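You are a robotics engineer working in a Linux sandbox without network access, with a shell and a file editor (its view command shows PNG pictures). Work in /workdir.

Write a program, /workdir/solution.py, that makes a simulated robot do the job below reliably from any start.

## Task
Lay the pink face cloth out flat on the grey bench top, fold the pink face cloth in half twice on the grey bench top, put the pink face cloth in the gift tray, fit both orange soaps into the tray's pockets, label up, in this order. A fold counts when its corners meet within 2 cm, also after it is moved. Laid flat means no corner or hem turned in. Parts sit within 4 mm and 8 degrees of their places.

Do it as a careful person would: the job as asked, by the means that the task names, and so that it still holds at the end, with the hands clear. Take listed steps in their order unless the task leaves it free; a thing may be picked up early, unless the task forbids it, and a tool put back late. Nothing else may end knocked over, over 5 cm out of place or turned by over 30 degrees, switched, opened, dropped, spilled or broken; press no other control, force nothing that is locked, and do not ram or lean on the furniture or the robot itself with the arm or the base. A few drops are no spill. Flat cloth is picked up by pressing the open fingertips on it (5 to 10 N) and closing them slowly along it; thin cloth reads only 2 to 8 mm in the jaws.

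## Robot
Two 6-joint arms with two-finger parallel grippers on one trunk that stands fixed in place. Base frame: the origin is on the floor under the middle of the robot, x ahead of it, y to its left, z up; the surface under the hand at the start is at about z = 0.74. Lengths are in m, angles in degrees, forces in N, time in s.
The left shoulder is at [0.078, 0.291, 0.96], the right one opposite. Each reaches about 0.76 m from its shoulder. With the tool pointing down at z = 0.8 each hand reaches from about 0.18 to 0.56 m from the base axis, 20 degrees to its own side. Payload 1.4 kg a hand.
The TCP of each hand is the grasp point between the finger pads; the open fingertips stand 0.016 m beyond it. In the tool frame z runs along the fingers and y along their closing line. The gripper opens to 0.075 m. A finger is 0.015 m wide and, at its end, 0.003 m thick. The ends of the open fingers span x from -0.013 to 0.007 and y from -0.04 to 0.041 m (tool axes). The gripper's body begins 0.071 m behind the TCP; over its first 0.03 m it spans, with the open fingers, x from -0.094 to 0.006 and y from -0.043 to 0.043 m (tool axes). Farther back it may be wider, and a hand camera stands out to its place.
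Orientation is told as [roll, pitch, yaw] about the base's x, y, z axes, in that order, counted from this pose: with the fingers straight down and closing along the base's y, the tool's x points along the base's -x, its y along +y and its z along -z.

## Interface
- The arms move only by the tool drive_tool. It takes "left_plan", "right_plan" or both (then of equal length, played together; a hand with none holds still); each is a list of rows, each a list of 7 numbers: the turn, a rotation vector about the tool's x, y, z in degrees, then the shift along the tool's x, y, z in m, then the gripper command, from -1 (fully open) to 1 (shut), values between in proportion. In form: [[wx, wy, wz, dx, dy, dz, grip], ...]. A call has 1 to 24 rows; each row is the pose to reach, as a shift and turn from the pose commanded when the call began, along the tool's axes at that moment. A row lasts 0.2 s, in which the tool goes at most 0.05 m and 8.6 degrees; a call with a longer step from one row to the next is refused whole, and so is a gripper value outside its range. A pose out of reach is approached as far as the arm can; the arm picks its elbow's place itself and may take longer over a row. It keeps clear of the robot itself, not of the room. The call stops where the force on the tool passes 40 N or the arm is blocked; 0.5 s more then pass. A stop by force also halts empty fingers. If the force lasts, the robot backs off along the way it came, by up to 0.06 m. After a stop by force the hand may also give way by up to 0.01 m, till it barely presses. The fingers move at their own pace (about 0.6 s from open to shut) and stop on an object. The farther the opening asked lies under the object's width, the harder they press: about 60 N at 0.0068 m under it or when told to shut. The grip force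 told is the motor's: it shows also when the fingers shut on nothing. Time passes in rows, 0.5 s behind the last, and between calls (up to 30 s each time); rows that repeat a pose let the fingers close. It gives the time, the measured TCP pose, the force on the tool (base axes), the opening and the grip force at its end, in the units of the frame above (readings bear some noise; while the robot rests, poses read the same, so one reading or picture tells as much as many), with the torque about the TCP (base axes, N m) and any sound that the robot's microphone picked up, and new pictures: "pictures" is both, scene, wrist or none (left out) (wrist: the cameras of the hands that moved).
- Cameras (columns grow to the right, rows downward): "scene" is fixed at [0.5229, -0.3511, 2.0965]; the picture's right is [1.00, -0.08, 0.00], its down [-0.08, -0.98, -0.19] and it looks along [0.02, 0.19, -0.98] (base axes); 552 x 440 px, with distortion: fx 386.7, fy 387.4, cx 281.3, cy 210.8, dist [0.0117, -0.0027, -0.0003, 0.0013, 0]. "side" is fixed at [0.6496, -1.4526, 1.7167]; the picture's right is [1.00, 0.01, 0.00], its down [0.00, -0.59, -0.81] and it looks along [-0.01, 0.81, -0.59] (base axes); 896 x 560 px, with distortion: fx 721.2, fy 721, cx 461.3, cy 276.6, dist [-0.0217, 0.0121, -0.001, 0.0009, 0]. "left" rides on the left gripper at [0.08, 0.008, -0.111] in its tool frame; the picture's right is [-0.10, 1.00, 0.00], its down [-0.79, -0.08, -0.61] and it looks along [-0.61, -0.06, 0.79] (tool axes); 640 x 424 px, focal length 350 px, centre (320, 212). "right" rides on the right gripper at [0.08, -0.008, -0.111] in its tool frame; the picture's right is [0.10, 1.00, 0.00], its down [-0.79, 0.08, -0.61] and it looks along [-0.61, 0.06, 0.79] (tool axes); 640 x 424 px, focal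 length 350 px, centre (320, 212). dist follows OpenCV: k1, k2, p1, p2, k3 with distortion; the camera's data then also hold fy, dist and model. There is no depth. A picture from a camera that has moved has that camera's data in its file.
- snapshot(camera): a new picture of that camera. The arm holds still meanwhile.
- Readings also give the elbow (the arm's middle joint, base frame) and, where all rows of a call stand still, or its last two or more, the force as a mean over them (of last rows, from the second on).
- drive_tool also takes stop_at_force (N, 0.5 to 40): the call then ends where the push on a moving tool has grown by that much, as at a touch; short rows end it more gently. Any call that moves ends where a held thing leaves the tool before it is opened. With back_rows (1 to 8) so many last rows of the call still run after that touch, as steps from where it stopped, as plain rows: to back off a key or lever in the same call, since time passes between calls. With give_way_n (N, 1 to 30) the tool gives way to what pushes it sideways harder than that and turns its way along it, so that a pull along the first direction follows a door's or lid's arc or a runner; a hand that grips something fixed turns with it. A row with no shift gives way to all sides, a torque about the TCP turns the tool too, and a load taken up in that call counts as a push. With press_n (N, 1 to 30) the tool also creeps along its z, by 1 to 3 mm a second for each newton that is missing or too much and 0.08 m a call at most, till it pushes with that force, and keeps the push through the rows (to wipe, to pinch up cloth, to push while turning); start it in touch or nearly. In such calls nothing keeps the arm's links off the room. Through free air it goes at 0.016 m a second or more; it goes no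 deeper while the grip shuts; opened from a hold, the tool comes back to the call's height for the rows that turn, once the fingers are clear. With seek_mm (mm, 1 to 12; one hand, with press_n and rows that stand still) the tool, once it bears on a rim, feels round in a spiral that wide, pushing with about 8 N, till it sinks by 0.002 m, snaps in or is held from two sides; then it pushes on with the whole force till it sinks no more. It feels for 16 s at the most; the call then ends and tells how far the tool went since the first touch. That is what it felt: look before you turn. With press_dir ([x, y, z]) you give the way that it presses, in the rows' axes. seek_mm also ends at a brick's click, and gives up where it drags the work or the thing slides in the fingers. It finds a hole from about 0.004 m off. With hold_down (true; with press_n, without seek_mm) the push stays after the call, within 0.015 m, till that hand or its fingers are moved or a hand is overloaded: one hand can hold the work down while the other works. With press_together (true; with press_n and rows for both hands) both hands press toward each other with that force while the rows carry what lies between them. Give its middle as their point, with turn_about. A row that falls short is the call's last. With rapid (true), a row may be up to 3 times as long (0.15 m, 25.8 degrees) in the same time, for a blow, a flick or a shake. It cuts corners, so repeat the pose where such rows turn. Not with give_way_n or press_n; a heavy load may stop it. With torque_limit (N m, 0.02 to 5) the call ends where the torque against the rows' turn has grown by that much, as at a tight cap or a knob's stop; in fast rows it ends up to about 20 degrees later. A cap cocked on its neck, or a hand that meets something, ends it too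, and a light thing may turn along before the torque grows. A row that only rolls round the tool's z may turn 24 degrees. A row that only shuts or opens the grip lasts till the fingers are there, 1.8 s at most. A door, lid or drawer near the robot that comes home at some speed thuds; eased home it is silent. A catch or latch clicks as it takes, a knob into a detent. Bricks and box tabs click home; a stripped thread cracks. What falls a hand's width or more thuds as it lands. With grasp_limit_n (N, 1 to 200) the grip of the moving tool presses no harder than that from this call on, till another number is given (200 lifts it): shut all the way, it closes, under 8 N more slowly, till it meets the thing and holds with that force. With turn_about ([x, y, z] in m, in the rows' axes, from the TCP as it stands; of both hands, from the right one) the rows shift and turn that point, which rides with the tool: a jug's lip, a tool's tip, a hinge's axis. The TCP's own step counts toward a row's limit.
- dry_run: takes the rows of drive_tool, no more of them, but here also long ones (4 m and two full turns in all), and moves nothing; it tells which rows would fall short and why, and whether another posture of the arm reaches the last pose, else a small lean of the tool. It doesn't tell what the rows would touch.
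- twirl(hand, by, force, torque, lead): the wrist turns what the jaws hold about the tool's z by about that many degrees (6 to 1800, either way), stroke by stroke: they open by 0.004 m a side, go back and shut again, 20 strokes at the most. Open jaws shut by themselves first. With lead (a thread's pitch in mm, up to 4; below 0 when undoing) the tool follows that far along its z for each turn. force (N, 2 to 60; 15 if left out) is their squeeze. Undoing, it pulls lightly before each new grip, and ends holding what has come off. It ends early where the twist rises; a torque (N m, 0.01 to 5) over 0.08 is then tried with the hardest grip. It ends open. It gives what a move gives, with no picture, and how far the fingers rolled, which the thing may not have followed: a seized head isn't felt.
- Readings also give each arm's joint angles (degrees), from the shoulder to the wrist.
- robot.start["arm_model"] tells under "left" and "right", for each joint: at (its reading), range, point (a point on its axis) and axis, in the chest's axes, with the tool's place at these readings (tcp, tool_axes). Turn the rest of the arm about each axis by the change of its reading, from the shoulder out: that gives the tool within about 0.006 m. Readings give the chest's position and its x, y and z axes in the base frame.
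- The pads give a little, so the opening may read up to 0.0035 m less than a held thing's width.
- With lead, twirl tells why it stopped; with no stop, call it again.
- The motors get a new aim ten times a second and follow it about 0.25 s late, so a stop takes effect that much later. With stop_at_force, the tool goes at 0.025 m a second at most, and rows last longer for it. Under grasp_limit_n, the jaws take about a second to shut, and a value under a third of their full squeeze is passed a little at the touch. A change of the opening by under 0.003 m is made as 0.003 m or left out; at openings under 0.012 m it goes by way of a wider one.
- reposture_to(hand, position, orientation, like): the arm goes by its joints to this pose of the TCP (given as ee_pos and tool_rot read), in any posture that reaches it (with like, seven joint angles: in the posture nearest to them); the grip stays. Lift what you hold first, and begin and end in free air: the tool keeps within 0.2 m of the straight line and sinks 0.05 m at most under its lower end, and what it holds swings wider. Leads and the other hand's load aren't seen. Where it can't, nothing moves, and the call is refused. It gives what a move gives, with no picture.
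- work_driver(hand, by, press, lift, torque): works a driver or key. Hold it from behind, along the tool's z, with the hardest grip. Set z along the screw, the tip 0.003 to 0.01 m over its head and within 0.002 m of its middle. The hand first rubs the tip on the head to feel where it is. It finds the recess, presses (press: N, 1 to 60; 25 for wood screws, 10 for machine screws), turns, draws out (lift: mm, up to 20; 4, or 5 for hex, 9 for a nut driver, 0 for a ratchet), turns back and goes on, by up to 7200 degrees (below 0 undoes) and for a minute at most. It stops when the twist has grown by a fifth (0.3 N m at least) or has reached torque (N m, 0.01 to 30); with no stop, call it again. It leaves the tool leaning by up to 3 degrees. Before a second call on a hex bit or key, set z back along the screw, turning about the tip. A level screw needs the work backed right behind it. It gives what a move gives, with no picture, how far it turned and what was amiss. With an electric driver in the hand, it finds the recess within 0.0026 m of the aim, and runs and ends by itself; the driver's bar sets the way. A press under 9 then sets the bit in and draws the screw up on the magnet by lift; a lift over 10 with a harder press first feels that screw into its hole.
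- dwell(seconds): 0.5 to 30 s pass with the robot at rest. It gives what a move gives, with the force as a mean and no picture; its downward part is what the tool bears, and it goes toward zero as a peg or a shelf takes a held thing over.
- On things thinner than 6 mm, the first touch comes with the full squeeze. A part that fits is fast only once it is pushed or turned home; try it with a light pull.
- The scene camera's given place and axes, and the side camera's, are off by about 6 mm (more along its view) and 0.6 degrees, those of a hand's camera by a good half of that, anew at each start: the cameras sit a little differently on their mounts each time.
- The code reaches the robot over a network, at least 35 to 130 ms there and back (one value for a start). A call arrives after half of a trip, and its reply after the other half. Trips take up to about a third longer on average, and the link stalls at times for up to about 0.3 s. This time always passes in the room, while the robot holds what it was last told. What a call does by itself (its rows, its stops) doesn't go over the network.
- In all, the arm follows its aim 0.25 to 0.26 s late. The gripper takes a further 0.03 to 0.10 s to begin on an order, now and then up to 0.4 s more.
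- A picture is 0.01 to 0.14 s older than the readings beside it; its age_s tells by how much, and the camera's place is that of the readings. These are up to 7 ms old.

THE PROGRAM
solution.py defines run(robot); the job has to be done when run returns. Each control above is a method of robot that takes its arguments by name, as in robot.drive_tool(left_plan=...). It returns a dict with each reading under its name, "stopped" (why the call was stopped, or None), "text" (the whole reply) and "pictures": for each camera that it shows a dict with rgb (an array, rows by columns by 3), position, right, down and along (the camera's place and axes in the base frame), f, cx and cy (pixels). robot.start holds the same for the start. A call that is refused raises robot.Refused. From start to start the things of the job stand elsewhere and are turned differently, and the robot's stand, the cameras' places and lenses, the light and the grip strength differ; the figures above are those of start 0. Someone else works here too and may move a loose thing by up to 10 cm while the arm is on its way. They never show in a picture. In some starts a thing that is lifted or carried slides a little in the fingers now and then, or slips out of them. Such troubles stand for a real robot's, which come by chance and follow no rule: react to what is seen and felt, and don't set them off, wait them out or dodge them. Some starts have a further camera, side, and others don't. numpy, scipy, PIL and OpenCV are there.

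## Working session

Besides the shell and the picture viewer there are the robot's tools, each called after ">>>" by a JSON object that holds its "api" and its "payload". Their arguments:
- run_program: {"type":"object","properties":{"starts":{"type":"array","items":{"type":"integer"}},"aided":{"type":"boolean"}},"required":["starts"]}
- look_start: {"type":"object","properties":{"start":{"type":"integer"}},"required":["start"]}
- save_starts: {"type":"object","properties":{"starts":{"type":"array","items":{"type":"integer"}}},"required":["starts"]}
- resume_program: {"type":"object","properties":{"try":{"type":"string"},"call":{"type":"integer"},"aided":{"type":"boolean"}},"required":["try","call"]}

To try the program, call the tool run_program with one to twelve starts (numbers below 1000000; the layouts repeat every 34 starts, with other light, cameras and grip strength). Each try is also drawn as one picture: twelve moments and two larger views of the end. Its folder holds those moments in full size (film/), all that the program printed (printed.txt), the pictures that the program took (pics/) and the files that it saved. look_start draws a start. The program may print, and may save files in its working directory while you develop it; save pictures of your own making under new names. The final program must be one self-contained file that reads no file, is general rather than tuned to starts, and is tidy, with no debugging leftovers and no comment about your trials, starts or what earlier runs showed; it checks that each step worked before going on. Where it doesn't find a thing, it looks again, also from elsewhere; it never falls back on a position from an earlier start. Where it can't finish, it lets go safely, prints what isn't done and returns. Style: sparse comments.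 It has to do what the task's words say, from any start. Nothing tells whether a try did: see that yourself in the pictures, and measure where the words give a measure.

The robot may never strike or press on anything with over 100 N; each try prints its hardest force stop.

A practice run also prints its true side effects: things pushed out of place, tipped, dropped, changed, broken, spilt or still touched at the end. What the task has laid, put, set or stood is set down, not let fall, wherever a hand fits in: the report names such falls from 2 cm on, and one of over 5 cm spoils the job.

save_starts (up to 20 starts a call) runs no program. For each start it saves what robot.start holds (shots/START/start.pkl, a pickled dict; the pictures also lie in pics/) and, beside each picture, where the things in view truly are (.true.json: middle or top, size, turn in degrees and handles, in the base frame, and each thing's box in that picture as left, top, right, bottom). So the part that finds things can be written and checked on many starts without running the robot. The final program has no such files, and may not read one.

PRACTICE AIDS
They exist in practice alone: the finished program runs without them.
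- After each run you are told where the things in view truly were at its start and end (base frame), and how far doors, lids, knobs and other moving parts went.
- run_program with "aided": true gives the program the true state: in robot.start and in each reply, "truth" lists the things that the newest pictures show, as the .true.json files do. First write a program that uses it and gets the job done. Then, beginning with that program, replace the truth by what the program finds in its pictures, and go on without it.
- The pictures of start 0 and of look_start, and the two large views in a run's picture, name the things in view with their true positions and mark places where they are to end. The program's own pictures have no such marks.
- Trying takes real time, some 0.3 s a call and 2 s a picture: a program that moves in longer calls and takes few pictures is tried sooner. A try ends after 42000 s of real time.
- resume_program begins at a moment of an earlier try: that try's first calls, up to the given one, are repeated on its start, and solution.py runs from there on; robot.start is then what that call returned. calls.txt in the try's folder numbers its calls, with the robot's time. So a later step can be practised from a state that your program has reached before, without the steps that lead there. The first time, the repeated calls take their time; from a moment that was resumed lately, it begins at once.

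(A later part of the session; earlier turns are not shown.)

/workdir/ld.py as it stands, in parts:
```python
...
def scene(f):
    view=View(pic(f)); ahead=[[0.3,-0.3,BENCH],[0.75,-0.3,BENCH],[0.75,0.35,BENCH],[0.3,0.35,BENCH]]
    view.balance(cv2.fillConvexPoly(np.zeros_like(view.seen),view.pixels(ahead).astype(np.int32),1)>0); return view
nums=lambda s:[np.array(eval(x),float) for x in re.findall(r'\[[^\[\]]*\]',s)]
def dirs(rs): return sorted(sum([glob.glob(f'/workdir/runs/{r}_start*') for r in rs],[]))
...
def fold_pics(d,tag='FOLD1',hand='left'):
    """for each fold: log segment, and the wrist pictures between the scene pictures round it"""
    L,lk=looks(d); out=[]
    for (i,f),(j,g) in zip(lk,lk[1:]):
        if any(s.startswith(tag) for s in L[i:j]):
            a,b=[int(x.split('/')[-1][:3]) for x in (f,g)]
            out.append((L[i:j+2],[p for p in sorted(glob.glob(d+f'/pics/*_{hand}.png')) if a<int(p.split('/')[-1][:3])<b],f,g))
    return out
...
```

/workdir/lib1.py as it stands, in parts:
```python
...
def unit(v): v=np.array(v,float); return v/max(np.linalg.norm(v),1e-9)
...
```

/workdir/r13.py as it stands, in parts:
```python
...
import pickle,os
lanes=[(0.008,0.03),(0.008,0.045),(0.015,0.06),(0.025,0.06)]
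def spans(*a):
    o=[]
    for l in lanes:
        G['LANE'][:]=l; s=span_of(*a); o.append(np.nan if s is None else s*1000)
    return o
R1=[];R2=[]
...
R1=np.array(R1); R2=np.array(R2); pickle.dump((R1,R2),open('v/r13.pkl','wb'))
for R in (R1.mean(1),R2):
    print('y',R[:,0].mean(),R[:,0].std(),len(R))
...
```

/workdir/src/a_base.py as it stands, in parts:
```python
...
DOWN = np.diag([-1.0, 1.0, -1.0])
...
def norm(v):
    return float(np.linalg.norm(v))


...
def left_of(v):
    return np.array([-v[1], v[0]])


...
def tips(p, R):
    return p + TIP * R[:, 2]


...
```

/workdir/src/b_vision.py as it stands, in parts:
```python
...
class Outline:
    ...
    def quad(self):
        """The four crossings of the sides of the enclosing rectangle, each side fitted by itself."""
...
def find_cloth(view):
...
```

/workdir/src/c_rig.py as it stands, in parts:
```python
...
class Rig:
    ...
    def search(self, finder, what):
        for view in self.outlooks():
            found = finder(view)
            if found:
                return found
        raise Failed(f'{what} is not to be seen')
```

```bash
cd /workdir; cat > r14.py <<'E'
from ld import *
from scipy.spatial.transform import Rotation as Rot
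def tip_of(l):
    p=np.array(re.search(r'p=\[([^\]]*)\]',l).group(1).split(),float); r=np.array(re.search(r'rot=\[([^\]]*)\]',l).group(1).split(),float)
    return tips(p,Rot.from_euler('xyz',r,degrees=True).as_matrix()@DOWN)
R=[]
for d in dirs(sys.argv[1:]):
    fp=fold_pics(d,'FOLD2','left')
    if not fp: continue
    seg,ps,f0,f1=fp[-1]
    if not seg[-1].startswith('ST fold2 B[') : continue
    B,C,D=nums(seg[-1])[:3]
    if abs(B).max()>40: continue
    q=find_cloth(scene(f0)).quad(); q=np.roll(q,-int(np.argmin((q+np.roll(q,-1,0))[:,0])),0)
    u=unit(q[2]+q[3]-q[0]-q[1]); v=unit(q[0]+q[3]-q[1]-q[2]); n=-left_of(unit(q[0]-q[1])); nf=-left_of(unit(q[3]-q[2]))
    oc=np.array(eval(seg[0].split('oc=')[1]))[:,:2]; k=np.argsort(oc@v); nt=-left_of(unit(oc[k[2:]].mean(0)-oc[k[:2]].mean(0)))
    p0=tip_of([l for l in seg if l.strip().startswith('pinch')][0]); cs=[l for l in seg if l.strip().startswith('carry')]
    p1=tip_of(cs[-3]); dp=(p1-p0)[:2]*1000
    sg=[l for l in seg if l.strip().startswith('sight')]
    sh=[np.array(re.findall(r'\[([^\]]*)\]',l)[0].split(),float)+np.array(re.findall(r'\[([^\]]*)\]',l)[1].split(),float) for l in sg]
    m=(C[1]+D[1]-B[1])/2
    row=[m,dp@n,dp@nf,dp@nt,(sh[-1]-sh[-5])@u,(sh[-2]-sh[-5])@u,(sh[-4]-sh[-5])@u,B[1],D[1]-C[1]]
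    R.append(row); print(d[-12:],np.round(row))
R=np.array(R); np.save('v/r14.npy',R)
print('m',R[:,0].mean(),R[:,0].std())
for k,nm in ((1,'near'),(2,'far'),(3,'true')): y=R[:,0]+R[:,k]; print(nm,y.mean(),y.std(),np.polyfit(R[:,k],R[:,0],1))
for cols in ([1],[1,4],[1,5],[1,4,6],[1,7,8],[3,4],[2,4],[1,2,4]):
    X=np.c_[R[:,cols],np.ones(len(R))]; b=np.linalg.lstsq(X,R[:,0],rcond=None)[0]; print(cols,b,(R[:,0]-X@b).std())
E
python3 r14.py 044 045 046; python3 - <<'E'
s=open('/workdir/r13.py').read()
s=s.replace("lanes=[(0.008,0.03),(0.008,0.045),(0.015,0.06),(0.025,0.06)]","lanes=[0]").replace("G['LANE'][:]=l; ","").replace("r=[g]","r=[g,o]")
s=s[:s.index("for R in (R1.mean")]+'''
d=R1[:,0,0]-R1[:,1,0]; o=R1[:,:,1].mean(1); s2=R1[:,1,2]-R1[:,0,2]; s3=R1[:,1,3]-R1[:,0,3]
print(np.c_[d,o,s2,s3].round())
for nm,y in (('d',d),('o',o)):
  for X in ([s2],[s3],[s2,s3]):
    X=np.c_[np.array(X).T,np.ones(len(d))]; b=np.linalg.lstsq(X,y,rcond=None)[0]; print(nm,y.std(),b,(y-X@b).std())
'''
open('/workdir/r15.py','w').write(s)
E
python3 r15.py 044 045 046
```

```text
/044_start10 [ 0.  3.  2.  1. -2. -2. -2. -2.  6.]
/044_start19 [-6.  7.  8.  6. -0.  1. -7.  3. -6.]
s/044_start2 [ -8.   7.   3.   1.  -4.  -1.  -4. -11.  30.]
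/044_start29 [ -6.  10.   3.   8.  -4.  -5.   1. -13.   8.]
/044_start36 [  3.   8.   9.   4.   5.   4.  -8. -11.  15.]
/044_start38 [  6.   2.  -1.   1.  -8.  -5.  -1. -13.   4.]
s/044_start4 [-0.  3.  2.  6. -8. -6. -0. -3.  2.]
/044_start44 [-2.  8.  2.  3. -2. -3. -3.  3.  2.]
s/044_start5 [ -2.   5.   1.   5.  -8.  -8.   3. -16.  14.]
/044_start53 [ 0.  2.  3.  3. -2. -2. -6.  1. -4.]
/044_start63 [  2.   4.   2.   6.  -3.  -4.   1. -14.  10.]
/045_start68 [-8. 11. 11. 13.  4.  4. -0. -9.  5.]
/045_start69 [ 0. 11.  9.  7.  1.  0. -6.  2. -2.]
/045_start71 [-6.  6.  5.  5. -1.  0. -4. -8.  5.]
/045_start75 [-2.  7.  8.  4. -4. -3. -8.  2. 17.]
/045_start77 [-10.   4.  -3.   2.  -7.  -6.   3.   6.   2.]
/045_start80 [-18.  13.  13.   9.   8.   7.   4.  -4.   1.]
/045_start82 [ 4.  2.  6.  2. -1. -1. -5. -3. 13.]
/045_start83 [-0.  5.  9.  5.  8.  7. -2. -4. -9.]
/045_start84 [ -9.  10.   7.   9.  -0.   0.  -1. -11.   3.]
/045_start92 [-14.  13.  12.  15.  -4.   0.  -2.  10. -10.]
/045_start94 [-12.  10.   8.  10.   2.   1.  -3. -20.   3.]
/045_start99 [ -2.   7.  10.   6.   4.   4.  -2. -11.  24.]
046_start104 [14. -4. -4. -6. -2.  0. -5.  1.  8.]
046_start106 [ 12.  -8. -10.  -6. -12. -11.  -3.  10.   2.]
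046_start107 [-16.  13.  13.  10.   4.   3.   4.  -5.  -6.]
046_start108 [-5.  8. 10.  8.  8.  7.  1.  0. -4.]
046_start110 [-1.  4.  4.  6. -3. -2. -2. -1. -7.]
046_start112 [ 4. -1. -4. -2. -7. -8. -1.  9. -6.]
046_start113 [14.  1. -3. -1. -7. -6. -2.  7.  0.]
046_start115 [  7. -10. -14. -11. -13. -12. -11.   8.   0.]
046_start119 [ 2.  6.  5.  1.  3.  4. -4.  3. -9.]
046_start121 [ 2.  2.  1. -0. -3. -1. -7.  6.  4.]
046_start122 [10.  5.  3.  1.  1.  2. -4.  4. -3.]
046_start123 [  7.  -3.  -1.  -2.  -7.  -5. -13.   6.  16.]
m -1.1428571428571428 7.743726888420651
near 3.6766136673735947 4.745483507562068 [-1.12  4.25]
far 2.5817856965043013 5.816028254964085 [-0.85  2.03]
true 2.6554434880780784 4.938250250915437 [-1.15  3.21]
[1] [-1.12  4.25] 4.699823351099605
[1, 4] [-1.3   0.29  5.66] 4.5651423169217695
[1, 5] [-1.31  0.32  5.58] 4.566071935673088
[1, 4, 6] [-1.19  0.26 -0.32  4.14] 4.424960895934205
[1, 7, 8] [-1.1   0.03  0.04  4.08] 4.691479435487219
[3, 4] [-1.15  0.02  3.27] 4.877899224278156
[2, 4] [-1.29  0.62  4.77] 5.458090775723821
[1, 2, 4] [-1.31  0.01  0.28  5.65] 4.565089894660455
[[ -1.  -8.   5.   4.]
 [  2.  -7.  11.  -1.]
 [  0. -12.  12.  11.]
 [ -6. -10.   6.   1.]
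 [ 10. -11.  12.   1.]
 [ -4.  -8.   8.   1.]
 [  2.  -8.   7.   8.]
 [  3. -10.  10.   4.]
 [ -8.   0.   2.  -5.]
 [  2.  -7.   4. -10.]
 [ -3.  -5.   4.  -7.]
 [ -4. -10.   5.   1.]
 [  6. -12.   6.   2.]
 [ -8.  -2.   4.   1.]
 [ 15. -16.   2.   8.]
 [  4. -12.  12.  14.]
 [-20.  -6.   7.   7.]
 [ 13. -14.   7.   5.]
 [-15.  -8.  16.  -1.]
 [-13.   0.   3.  -8.]
 [  3.  -9.   2.   2.]
 [-11.   0.  -5.  -7.]
 [  9.  -8.  16.   6.]
 [  9. -16.  15.  14.]
 [ 17. -16.  15.  15.]
 [-16.  -4.  -3.  -2.]
 [ -6.  -8.  -8.  -9.]
 [ -2.  -8.  -2.  -5.]
 [  5. -12.  12.   5.]
 [  7. -12.   8.  -2.]
 [  8. -18.  12.   8.]
 [ -9.  -8.   6.  -0.]
 [  7. -14.  13.   1.]
 [ -3. -16.   7.  -2.]
 [ 13. -19.   5.   2.]]
d 9.085265038309368 [ 0.68 -4.44] 8.21157006953832
d 9.085265038309368 [ 0.73 -1.08] 7.86036322396891
d 9.085265038309368 [ 0.28  0.56 -2.71] 7.7638870650038205
o 4.845911384131693 [-0.4  -6.64] 4.251340616065891
o 4.845911384131693 [-0.46 -8.61] 3.887002360428067
o 4.845911384131693 [-0.14 -0.38 -7.82] 3.8417383255280475
```

```bash
cd /workdir; sed -n '/^FOLD1/,/^ST fold1/p' runs/046_start107/log.txt | cut -c1-200; cat > r16.py <<'E'
from ld import *
from scipy.spatial.transform import Rotation as Rot
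def tip_of(l):
    p=np.array(re.search(r'p=\[([^\]]*)\]',l).group(1).split(),float); r=np.array(re.search(r'rot=\[([^\]]*)\]',l).group(1).split(),float)
    return tips(p,Rot.from_euler('xyz',r,degrees=True).as_matrix()@DOWN)
R=[]
for d in dirs(sys.argv[1:]):
    fp=fold_pics(d,'FOLD1','left')
    if not fp: continue
    seg,ps,f0,f1=fp[0]
    if 'B-A' not in seg[-1]: continue
    (gr,orr),(gl,ol)=nums(seg[-1])[:2]
    if abs(gr)>40: continue
    q=find_cloth(scene(f0)).quad(); q=np.roll(q,-int(np.argmin((q+np.roll(q,-1,0))[:,0])),0)
    u=unit(q[2]+q[3]-q[0]-q[1]); v=unit(q[0]+q[3]-q[1]-q[2]); M=np.array([u,v])*1000
    oc=np.array(eval(seg[0].split('oc=')[1]))[:,:2]; oc=oc[[np.argmin(np.linalg.norm(oc-c,axis=1)) for c in q]]@M.T
    tr=nums([l for l in seg if l.startswith('TR')][-1]); far={'l':tr[2][:2],'r':tr[6][:2]}; near={'l':oc[0],'r':oc[1]}; far0={'l':oc[3],'r':oc[2]}
    row=[gl,gr,ol,orr]
    for h in 'lr':
        p0=M@tip_of([l for l in seg if l.strip().startswith('pinch') and f' {h} p=' in l][0])[:2]; cs=[l for l in seg if l.strip().startswith('carry') and f' {h} p=' in l]
        p1=M@tip_of(cs[-4])[:2]
        sg=[l for l in seg if l.strip().startswith('sight '+('left' if h=='l' else 'right'))]
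        sh=[M@(np.array(re.findall(r'\[([^\]]*)\]',l)[0].split(),float)+np.array(re.findall(r'\[([^\]]*)\]',l)[1].split(),float))/1000 for l in sg if 'None' not in l]
        n=len([l for l in seg if l.startswith('TR')])
        row+=[*((p1-p0)-(far[h]-near[h])),*(far[h]-far0[h]),*(sh[-1]-sh[-1-n]-(far[h]-far0[h]+[115,0]))]
    R.append(row); print(d[-12:],np.round(row))
R=np.array(R); np.save('v/r16.npy',R); print(R.mean(0)); print(R.std(0))
o=R[:,2:4].mean(1); dd=R[:,0]-R[:,1]
F=dict(lat=(R[:,5]+R[:,11])/2,dif=R[:,4]-R[:,10],slat=(R[:,9]+R[:,15])/2,sdif=R[:,8]-R[:,14],rot=R[:,6]-R[:,12],side=(R[:,7]+R[:,13])/2)
print({k:(round(x.mean(),1),round(x.std(),1)) for k,x in F.items()})
for nm,y in (('o',o),('d',dd)):
  for cols in ('lat','dif','lat dif','lat dif slat sdif','lat dif slat sdif rot side'):
    X=np.c_[np.array([F[c] for c in cols.split()]).T,np.ones(len(R))]; b=np.linalg.lstsq(X,y,rcond=None)[0]; print(nm,y.std().round(1),cols,b,(y-X@b).std().round(1))
E
python3 r16.py 044 045 046
```

```text
FOLD1
  sight left [-6. -1.] [-7.  7.] 0.93
  sight right [-1.  4.] [ -3. -11.] 0.97
  sight left [2. 0.] [-13.   6.] 0.92
  sight right [1. 0.] [-4. -7.] 0.97
  touch   t=112 l p=[0.286 0.268 0.756] e=[-10.6   2.9  -4.8] rot=[ 10. -13. -86.] F=[1. 1. 3.] w=0.0483 ff=0.0
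  touch   t=112 r p=[0.332 0.021 0.764] e=[-1.4 -0.2  2.4] rot=[-12. -14.  99.] F=[2. 2. 8.] w=0.0479 ff=0.0
  touch   t=115 l p=[0.298 0.267 0.755] e=[-1.7  1.4 -2.3] rot=[ -2. -14. -83.] F=[ 1. -1.  4.] w=0.0483 ff=0.0
  touch   t=115 r p=[0.336 0.02  0.762] e=[-0.5 -1.8  4.1] rot=[  2. -14.  96.] F=[-5. -5.  9.] w=0.0479 ff=0.0
  sight left [-2. -9.] [-11.   6.] 0.9
  gauge l in=1.7 side=10.2 level=-3.0
  sight right [-3. -1.] [-3. -7.] 0.95
  gauge r in=2.4 side=-1.3 level=3.5
NOTE again
  touch   t=119 l p=[0.299 0.256 0.755] e=[-0.2 -1.2 -2.5] rot=[ -2. -14. -83.] F=[1. 1. 6.] w=0.0483 ff=0.1
  touch   t=119 r p=[0.336 0.022 0.762] e=[ 1.1 -0.   4.1] rot=[  2. -14.  96.] F=[ 1.  1. 10.] w=0.0479 ff=0.1
  sight left [-4. -5.] [-11.  -2.] 0.91
  gauge l in=4.3 side=3.3 level=-3.2
  sight right [-3.  0.] [-6. -6.] 0.95
  gauge r in=4.1 side=-0.6 level=3.6
  LEVEL l layers=1 bench=-3.0 step=1.5 trim=-3.0
  LEVEL r layers=1 bench=3.5 step=1.7 trim=-2.7
  pinch   t=122 l p=[0.313 0.257 0.753] e=[-7.2 -1.6 -3.6] rot=[  6. -14. -85.] F=[-6. -1.  8.] w=0.0042 ff=56.1
  pinch   t=122 r p=[0.352 0.024 0.76 ] e=[-4.2 -0.9  3.2] rot=[ -7. -14.  98.] F=[-5. -5. 10.] w=0.0046 ff=42.3
BITE left 40 -18 0.0042
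BITE right 40 22 0.0046
  carry   t=124 l p=[0.291 0.253 0.9  ] e=[ 8.4 -0.7 -0.9] rot=[  2. -14. -84.] F=[-2.  2. -4.] w=0.0042 ff=56.2
  carry   t=124 r p=[0.326 0.022 0.901] e=[6.6 1.9 0.1] rot=[ -2. -14.  97.] F=[ 1. -2. -4.] w=0.0046 ff=41.7
  carry   t=127 l p=[0.293 0.239 0.81 ] e=[ 1.4 -1.7 -0.8] rot=[  0. -14. -84.] F=[-0. -2.  4.] w=0.0042 ff=56.2
  carry   t=127 r p=[0.341 0.009 0.819] e=[4.1 2.2 1.4] rot=[ -1. -14.  97.] F=[-2. -0.  3.] w=0.0046 ff=42.3
  sight left [-29.  11.] [-15.  -7.] 0.93
  sight right [-1. -9.] [-9. -6.] 0.97
TR lay L tip [320, 200, 54] C [324, 207, 60] D [453, 236, 3] sh [-44, 0] | R tip [340, -25, 63] B [340, -37, 74] A [473, -30, 3] sh [-11, -11] top 74
  carry   t=130 l p=[0.321 0.244 0.82 ] e=[ 6.7 -4.3  0.9] rot=[  1. -15. -84.] F=[-6. -1.  1.] w=0.0042 ff=56.0
  carry   t=130 r p=[0.388 0.011 0.825] e=[ 1.6  4.  -0.2] rot=[ -1. -15.  97.] F=[-9. -6. -0.] w=0.0046 ff=42.5
  sight left [-2. 11.] [-43.  -5.] 0.93
  sight right [ 5. -2.] [-10. -12.] 0.98
  SPAN [np.float64(137.5), np.float64(141.3)] 0.1375
TR lay L tip [348, 203, 64] C [352, 211, 69] D [451, 236, 3] sh [-44, 10] | R tip [387, -29, 70] B [387, -41, 80] A [476, -30, 3] sh [-7, -13] top 84
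  carry   t=132 l p=[0.32  0.251 0.818] e=[ 7.5 -8.4 -0.9] rot=[  1. -16. -84.] F=[ 6. -3. -1.] w=0.0042 ff=56.0
  carry   t=132 r p=[0.392 0.015 0.826] e=[-0.2  9.2  0.6] rot=[ -1. -16.  98.] F=[-10.  -5.  -0.] w=0.0046 ff=42.4
  sight left [-2.  5.] [-45.   5.] 0.93
  sight right [ 0. -1.] [ -5. -14.] 0.98
  SPAN [np.float64(142.0), np.float64(138.3)] 0.1364
TR lay L tip [348, 208, 63] C [353, 217, 68] D [451, 236, 3] sh [-46, 14] | R tip [391, -25, 70] B [390, -37, 81] A [476, -30, 3] sh [-7, -14] top 83
  carry   t=134 l p=[0.354 0.258 0.793] e=[10.  -9.3  1.9] rot=[  2. -16. -84.] F=[-5. -3.  1.] w=0.0042 ff=55.2
  carry   t=134 r p=[0.423 0.021 0.8  ] e=[-1.7 12.4  2.1] rot=[ -1. -16.  98.] F=[-10.  -5.   1.] w=0.0046 ff=42.5
  sight left [ 1. -1.] [-47.   9.] 0.89
  sight right [1. 0.] [ -5. -14.] 0.98
  SPAN [np.float64(131.0), np.float64(127.7)] 0.129
TR lay L tip [378, 215, 35] C [385, 222, 40] D [451, 236, 3] sh [-45, 12] | R tip [427, -24, 45] B [427, -34, 54] A [476, -30, 3] sh [-6, -13] top 55
  carry   t=139 l p=[0.364 0.259 0.764] e=[ 7.9 -7.   1.7] rot=[  2. -16. -84.] F=[-4. -5.  2.] w=0.0042 ff=56.0
  carry   t=139 r p=[0.436 0.021 0.769] e=[-1.2 10.1 -0.4] rot=[ -0. -16.  97.] F=[-12.  -4.   3.] w=0.0046 ff=42.6
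  carry   t=140 l p=[0.364 0.26  0.762] e=[ 8.  -6.7  3.1] rot=[  1. -16. -84.] F=[-4. -6.  4.] w=0.0042 ff=55.8
  carry   t=140 r p=[0.436 0.021 0.768] e=[-0.4 10.2  2.5] rot=[ -0. -16.  97.] F=[-10.  -2.   3.] w=0.0046 ff=42.5
  carry   t=143 l p=[0.364 0.274 0.762] e=[-6.4  6.4 -2.5] rot=[ 17. -12. -87.] F=[-5. -0.  3.] w=0.0456 ff=0.1
  carry   t=143 r p=[ 0.45  -0.001  0.767] e=[ -0.7 -12.8  -5.1] rot=[-17. -12.  99.] F=[-8. -6.  3.] w=0.046 ff=0.1
  carry   t=144 l p=[0.393 0.279 0.806] e=[-6.5  7.7 -5.6] rot=[ 17. -12. -87.] F=[-2. -1. -4.] w=0.0456 ff=0.1
  carry   t=144 r p=[0.483 0.004 0.815] e=[  1.9 -12.2  -3.6] rot=[-18. -12.  99.] F=[-1. -0. -5.] w=0.046 ff=0.2
LOOK t=151/262 area=0.52 angles=[101, 99, 91, 102] open=0.51 top=0.762 oc=[[0.399, 0.292, 0.743], [0.389, 0.286, 0.759], [0.475, 0.037, 0.749], [0.47, 0.038, 0.743]]
ST fold1 B-A[5, -2] C-D[-11, -5] z [3, 9, 19, 3] A [471, -15] D [431, 245] top 22 t=151
/044_start10 [   2.    3.  -10.   -6.  -66.  -14. -124.    4.   -2.    2.  -58.  -10. -108.    4.   -5.   -1.]
/044_start19 [  -2.   -4.   -8.   -6.  -57.  -17. -127.   16.   -2.   -1.  -56.  -16.  -89.   18.  -10.   -1.]
s/044_start2 [  11.   11.  -13.  -12.  -62.  -14. -119.   -5.    3.    4.  -59.  -13. -114.   -6.    4.   -5.]
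/044_start29 [   5.   11.   -9.  -11.  -61.   -7. -142.   -7.    3.    5.  -44.   -9. -122.   -6.   13.   -2.]
/044_start36 [  17.    7.  -11.  -11.  -68.  -15. -109.    0.   -6.    3.  -58.  -16. -103.    1.   -4.   -6.]
/044_start38 [   8.   12.   -8.   -7.  -71.   -9. -125.   -6.   -1.    6.  -58.   -9. -123.   -6.    4.    1.]
s/044_start4 [   3.    1.   -8.   -7.  -63.   -9. -124.   -9.   -2.    5.  -57.   -6. -124.   -9.    0.    1.]
/044_start44 [  -1.   -4.   -9.  -11.  -71.  -13. -113.   -3.   -4.    6.  -55.  -10. -109.   -3.   -3.   -0.]
s/044_start5 [   8.   16.    0.    0.  -58.   -6. -137.    5.   -5.   13.  -56.   -3. -111.    7.   -2.   -9.]
/044_start53 [  -1.   -3.   -7.   -7.  -56.   -6. -121.    4.   -4.    7.  -53.  -10. -101.    6.   -1.   -4.]
/044_start63 [  10.   13.   -6.   -4.  -66.   -4. -146.    3.    0.   10.  -48.   -5. -116.    4.    8.   -3.]
/045_start68 [   5.    9.  -10.   -9.  -72.   -6. -127.   -7.   -5.   11.  -58.   -8. -120.   -7.    8.   -2.]
/045_start69 [   3.   -3.  -11.  -12.  -81.   -9. -119.   -7.   -5.    6.  -69.  -20. -110.   -5.   -1.   -3.]
/045_start71 [   0.    8.   -3.   -2.  -79.  -18. -120.    5.   -1.    4.  -57.  -14. -101.    6.    5.    1.]
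/045_start75 [  13.   -2.  -16.  -15.  -73.  -19. -119.    5.   -5.    2.  -64.  -14. -103.    7.   -1.   -8.]
/045_start77 [  -3.   -7.   -9.  -16.  -74.  -19. -120.   -0.    2.   -2.  -61.  -14. -111.    2.   -6.   -3.]
/045_start80 [ -16.    4.   -6.   -5.  -78.  -10. -125.   -6.   -2.   11.  -65.  -10. -111.   -6.    8.   -7.]
/045_start82 [  13.    0.  -13.  -15.  -80.  -15. -128.    7.   -4.   -0.  -66.  -14. -100.    9.   -4.   -3.]
/045_start83 [  -9.    6.  -10.   -5.  -61.  -11. -126.   11.  -10.    7.  -64.  -14.  -99.   12.   -1.  -10.]
/045_start84 [  -4.    9.   -1.    2.  -75.  -15. -127.   20.    1.    7.  -59.  -15.  -88.   23.    0.   -8.]
/045_start92 [  -9.  -12.  -11.   -7.  -73.  -14. -117.    4.   -8.    0.  -50.  -10. -103.    6.   -1.   -0.]
/045_start94 [   8.   19.   -7.    7.  -76.   -1. -137.  -10.   10.   13.  -52.   10. -103.   -8.   -2.   14.]
/045_start99 [  22.   13.   -7.   -8.  -73.   -4. -144.    8.    9.   26.  -56.   -5.  -97.   13.    9.   25.]
046_start104 [   7.   -2.  -17.  -14.  -83.  -19. -115.    0.   -8.   -3.  -64.   -9. -104.    0.    6.   -4.]
046_start106 [   6.  -11.  -18.  -14.  -79.  -18. -127.  -10.    1.    3.  -80.  -15. -122.  -10.   -5.   -3.]
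046_start107 [ -11.    5.   -5.   -2.  -79.  -11. -138.   -0.   -6.   19.  -70.  -14. -112.    1.    1.  -10.]
046_start108 [  -6.    0.   -9.   -7.  -65.  -12. -130.   17.   -6.   10.  -53.  -17.  -94.   21.    7.   -8.]
046_start110 [  -1.    1.   -9.   -7.  -69.   -2. -154.   -9.   11.   17.  -49.   -0. -127.   -9.   19.   10.]
046_start112 [  -5.  -10.  -12.  -11.  -72.  -15. -124.   -0.    2.    1.  -66.  -15. -104.    1.   -0.   -5.]
046_start113 [  -2.   -9.  -11.  -12.  -74.  -15. -128.    6.   -3.    2.  -67.  -16. -100.    7.   -1.   -4.]
046_start115 [  -2.  -10.  -17.  -18.  -78.  -16. -123.    1.   -3.    7.  -62.  -16. -102.    3.   -2.   -7.]
046_start119 [ -12.   -3.   -6.  -11.  -75.  -21. -115.    6.   -3.    2.  -56.  -12.  -90.    7.    0.    0.]
046_start121 [   0.   -7.  -16.  -12.  -74.  -22. -123.   -4.   -1.    1.  -57.  -15. -100.   -3.   -4.    5.]
046_start122 [  -6.   -3.  -22.  -10.  -73.  -16. -124.   -2.   -2.   -1.  -74.   -9. -105.   -1.    1.    1.]
046_start123 [   5.   -8.  -20.  -18.  -78.  -14. -105.   -5.   -9.    3.  -61.  -15. -117.   -5.   -3.   -4.]
[   1.6     1.43  -10.14   -8.66  -71.28  -12.48 -125.83    0.95   -1.86    5.86  -59.44  -11.12 -106.96    2.19    1.06   -1.78]
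[ 8.34  8.31  4.93  5.46  7.13  5.45 10.25  7.6   4.82  6.13  7.32  5.57 10.07  8.41  5.81  6.86]
{'lat': (np.float64(-11.8), np.float64(5.1)), 'dif': (np.float64(-11.8), np.float64(7.2)), 'slat': (np.float64(2.0), np.float64(5.4)), 'sdif': (np.float64(-2.9), np.float64(6.0)), 'rot': (np.float64(-18.9), np.float64(12.6)), 'side': (np.float64(1.6), np.float64(8.0))}
o 4.8 lat [ 0.5  -3.55] 4.1
o 4.8 dif [ -0.09 -10.42] 4.8
o 4.8 lat dif [ 0.49 -0.01 -3.7 ] 4.1
o 4.8 lat dif slat sdif [ 0.51 -0.02 -0.02  0.05 -3.43] 4.1
o 4.8 lat dif slat sdif rot side [ 0.69 -0.05 -0.14  0.07 -0.04  0.26 -2.47] 3.4
d 9.1 lat [-0.62 -7.17] 8.5
d 9.1 dif [0.08 1.08] 9.1
d 9.1 lat dif [-0.63 -0.02 -7.51] 8.5
d 9.1 lat dif slat sdif [-0.78 -0.04  0.23  0.35 -8.91] 8.2
d 9.1 lat dif slat sdif rot side [-0.82 -0.01  0.58  0.4   0.31  0.08 -3.88] 7.6
```

```bash
cd /workdir; ls runs/046_start122/film; cat > r17.py <<'E'
from ld import *
R=[]
for d in dirs(sys.argv[1:]):
    fp=fold_pics(d,'FOLD1','left')
    if not fp: continue
    seg,ps,f0,f1=fp[0]
    if 'B-A' not in seg[-1]: continue
    (gr,orr),(gl,ol)=nums(seg[-1])[:2]
    if abs(gr)>40: continue
    row=[(ol+orr)/2,gl-gr]
    for l in [l for l in seg if l.startswith('TR')][-2:]:
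        t=nums(l); row+=[(t[1][1]-t[2][1]+t[5][1]-t[6][1])/2,t[1][0]-t[2][0]-t[5][0]+t[6][0],t[2][0]-t[6][0],t[1][1]-t[5][1]]
    R.append(row); print(d[-12:],np.round(row))
R=np.array(R); print(R.mean(0),R.std(0))
for k in (0,1):
  for cols in ([2],[6],[2,3],[6,7],[6,7,8],[6,7,8,9]):
    X=np.c_[R[:,cols],np.ones(len(R))]; b=np.linalg.lstsq(X,R[:,k],rcond=None)[0]; print(k,cols,b,(R[:,k]-X@b).std().round(1))
E
python3 r17.py 044 045 046
```

```text
00_0s.png
01_29s.png
02_46s.png
03_73s.png
04_85s.png
05_109s.png
06_128s.png
07_162s.png
08_183s.png
09_217s.png
10_251s.png
11_302s.png
/044_start10 [ -8.  -1. -12.  -3. -15. 251. -10. -10. -15. 251.]
/044_start19 [ -7.   2. -24.  -1. -40. 248. -15.  -6. -40. 245.]
s/044_start2 [-12.   0. -15.  -3.  -4. 245. -15.  -9.  -5. 249.]
/044_start29 [-10.  -6.  -5. -21. -13. 254.  -6. -19. -14. 257.]
/044_start36 [-11.  10. -20. -12.  -5. 256. -10. -18.  -5. 264.]
/044_start38 [ -8.  -4. -10. -13.  -3. 259.  -8. -13.  -3. 261.]
s/044_start4 [ -8.   2.  -4. -15.   4. 258.  -6. -14.   4. 260.]
/044_start44 [-10.   3. -16.  -7.  -2. 258. -12. -16.  -2. 259.]
s/044_start5 [  0.  -8. -16. -13. -20. 253.  -8. -13. -20. 255.]
/044_start53 [ -7.   2. -12. -15. -18. 261.  -8. -17. -18. 261.]
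/044_start63 [ -5.  -3. -12. -20. -24. 255. -10. -17. -24. 263.]
/045_start68 [-10.  -4.  -4. -13.  -6. 262.  -7. -12.  -6. 265.]
/045_start69 [-12.   6.  -8.   0. -12. 261.  -9.  -4. -12. 260.]
/045_start71 [ -2.  -8. -18.  -5. -12. 256. -14. -14. -12. 252.]
/045_start75 [-16.  15. -13.  -8. -10. 257. -14. -12. -10. 256.]
/045_start77 [-12.   4. -18.  -6.  -4. 259. -20. -13.  -4. 257.]
/045_start80 [ -6. -20.  -8.  -7.  -7. 259. -10.  -8.  -9. 262.]
/045_start82 [-14.  13. -18. -11. -24. 259. -16. -15. -24. 261.]
/045_start83 [ -8. -15. -17. -12. -25. 256. -10. -12. -25. 259.]
/045_start84 [  0. -13. -29. -20. -37. 252. -18. -18. -38. 255.]
/045_start92 [ -9.   3. -16. -14. -11. 252. -16. -19. -11. 252.]
/045_start94 [  0. -11. -11. -22. -32. 224.  -7. -18. -36. 223.]
/045_start99 [ -8.   9. -36.  -6. -53. 245. -26.  -6. -53. 249.]
046_start104 [-16.   9. -15.  -6. -15. 262. -16. -10. -15. 262.]
046_start106 [-16.  17. -10. -10.   4. 257. -14.  -8.   4. 257.]
046_start107 [ -4. -16. -13. -12. -25. 254.  -9. -17. -25. 256.]
046_start108 [ -8.  -6. -12.  -9. -36. 252. -10. -10. -36. 256.]
046_start110 [ -8.  -2. -10. -16. -19. 258. -12. -15. -22. 262.]
046_start112 [-12.   5. -14. -17. -16. 254. -14. -13. -17. 253.]
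046_start113 [-12.   7. -18.  -7. -24. 258. -14. -13. -24. 256.]
046_start115 [-18.   8. -18. -10. -14. 263. -18. -13. -16. 263.]
046_start119 [ -8.  -9. -13.  -4. -27. 256. -12.  -9. -27. 253.]
046_start121 [-14.   7. -21.  -8. -19. 252. -18.  -7. -21. 253.]
046_start122 [-16.  -3. -13.  -9. -18. 261. -11.  -8. -19. 261.]
046_start123 [-19.  13.  -8. -14.   0. 264. -12. -15.   0. 265.]
[ -9.4    0.17 -14.53 -10.54 -16.63 255.17 -12.37 -12.6  -17.14 256.37] [ 4.85  9.09  6.44  5.57 12.72  7.03  4.48  4.02 12.88  7.51]
0 [2] [ -0.09 -10.67] 4.8
0 [6] [ 0.3  -5.75] 4.7
0 [2, 3] [ -0.15  -0.31 -14.88] 4.5
0 [6, 7] [  0.22  -0.29 -10.38] 4.5
0 [6, 7, 8] [  0.44  -0.31  -0.23 -11.74] 3.6
0 [6, 7, 8, 9] [ 0.43 -0.3  -0.18 -0.16 30.67] 3.4
1 [2] [-0.22 -3.01] 9.0
1 [6] [ -0.84 -10.22] 8.3
1 [2, 3] [-0.15  0.33  1.42] 8.8
1 [6, 7] [-0.81  0.12 -8.36] 8.3
1 [6, 7, 8] [-1.14  0.14  0.34 -6.32] 7.2
1 [6, 7, 8, 9] [ -1.14   0.14   0.32   0.07 -24.54] 7.1
```

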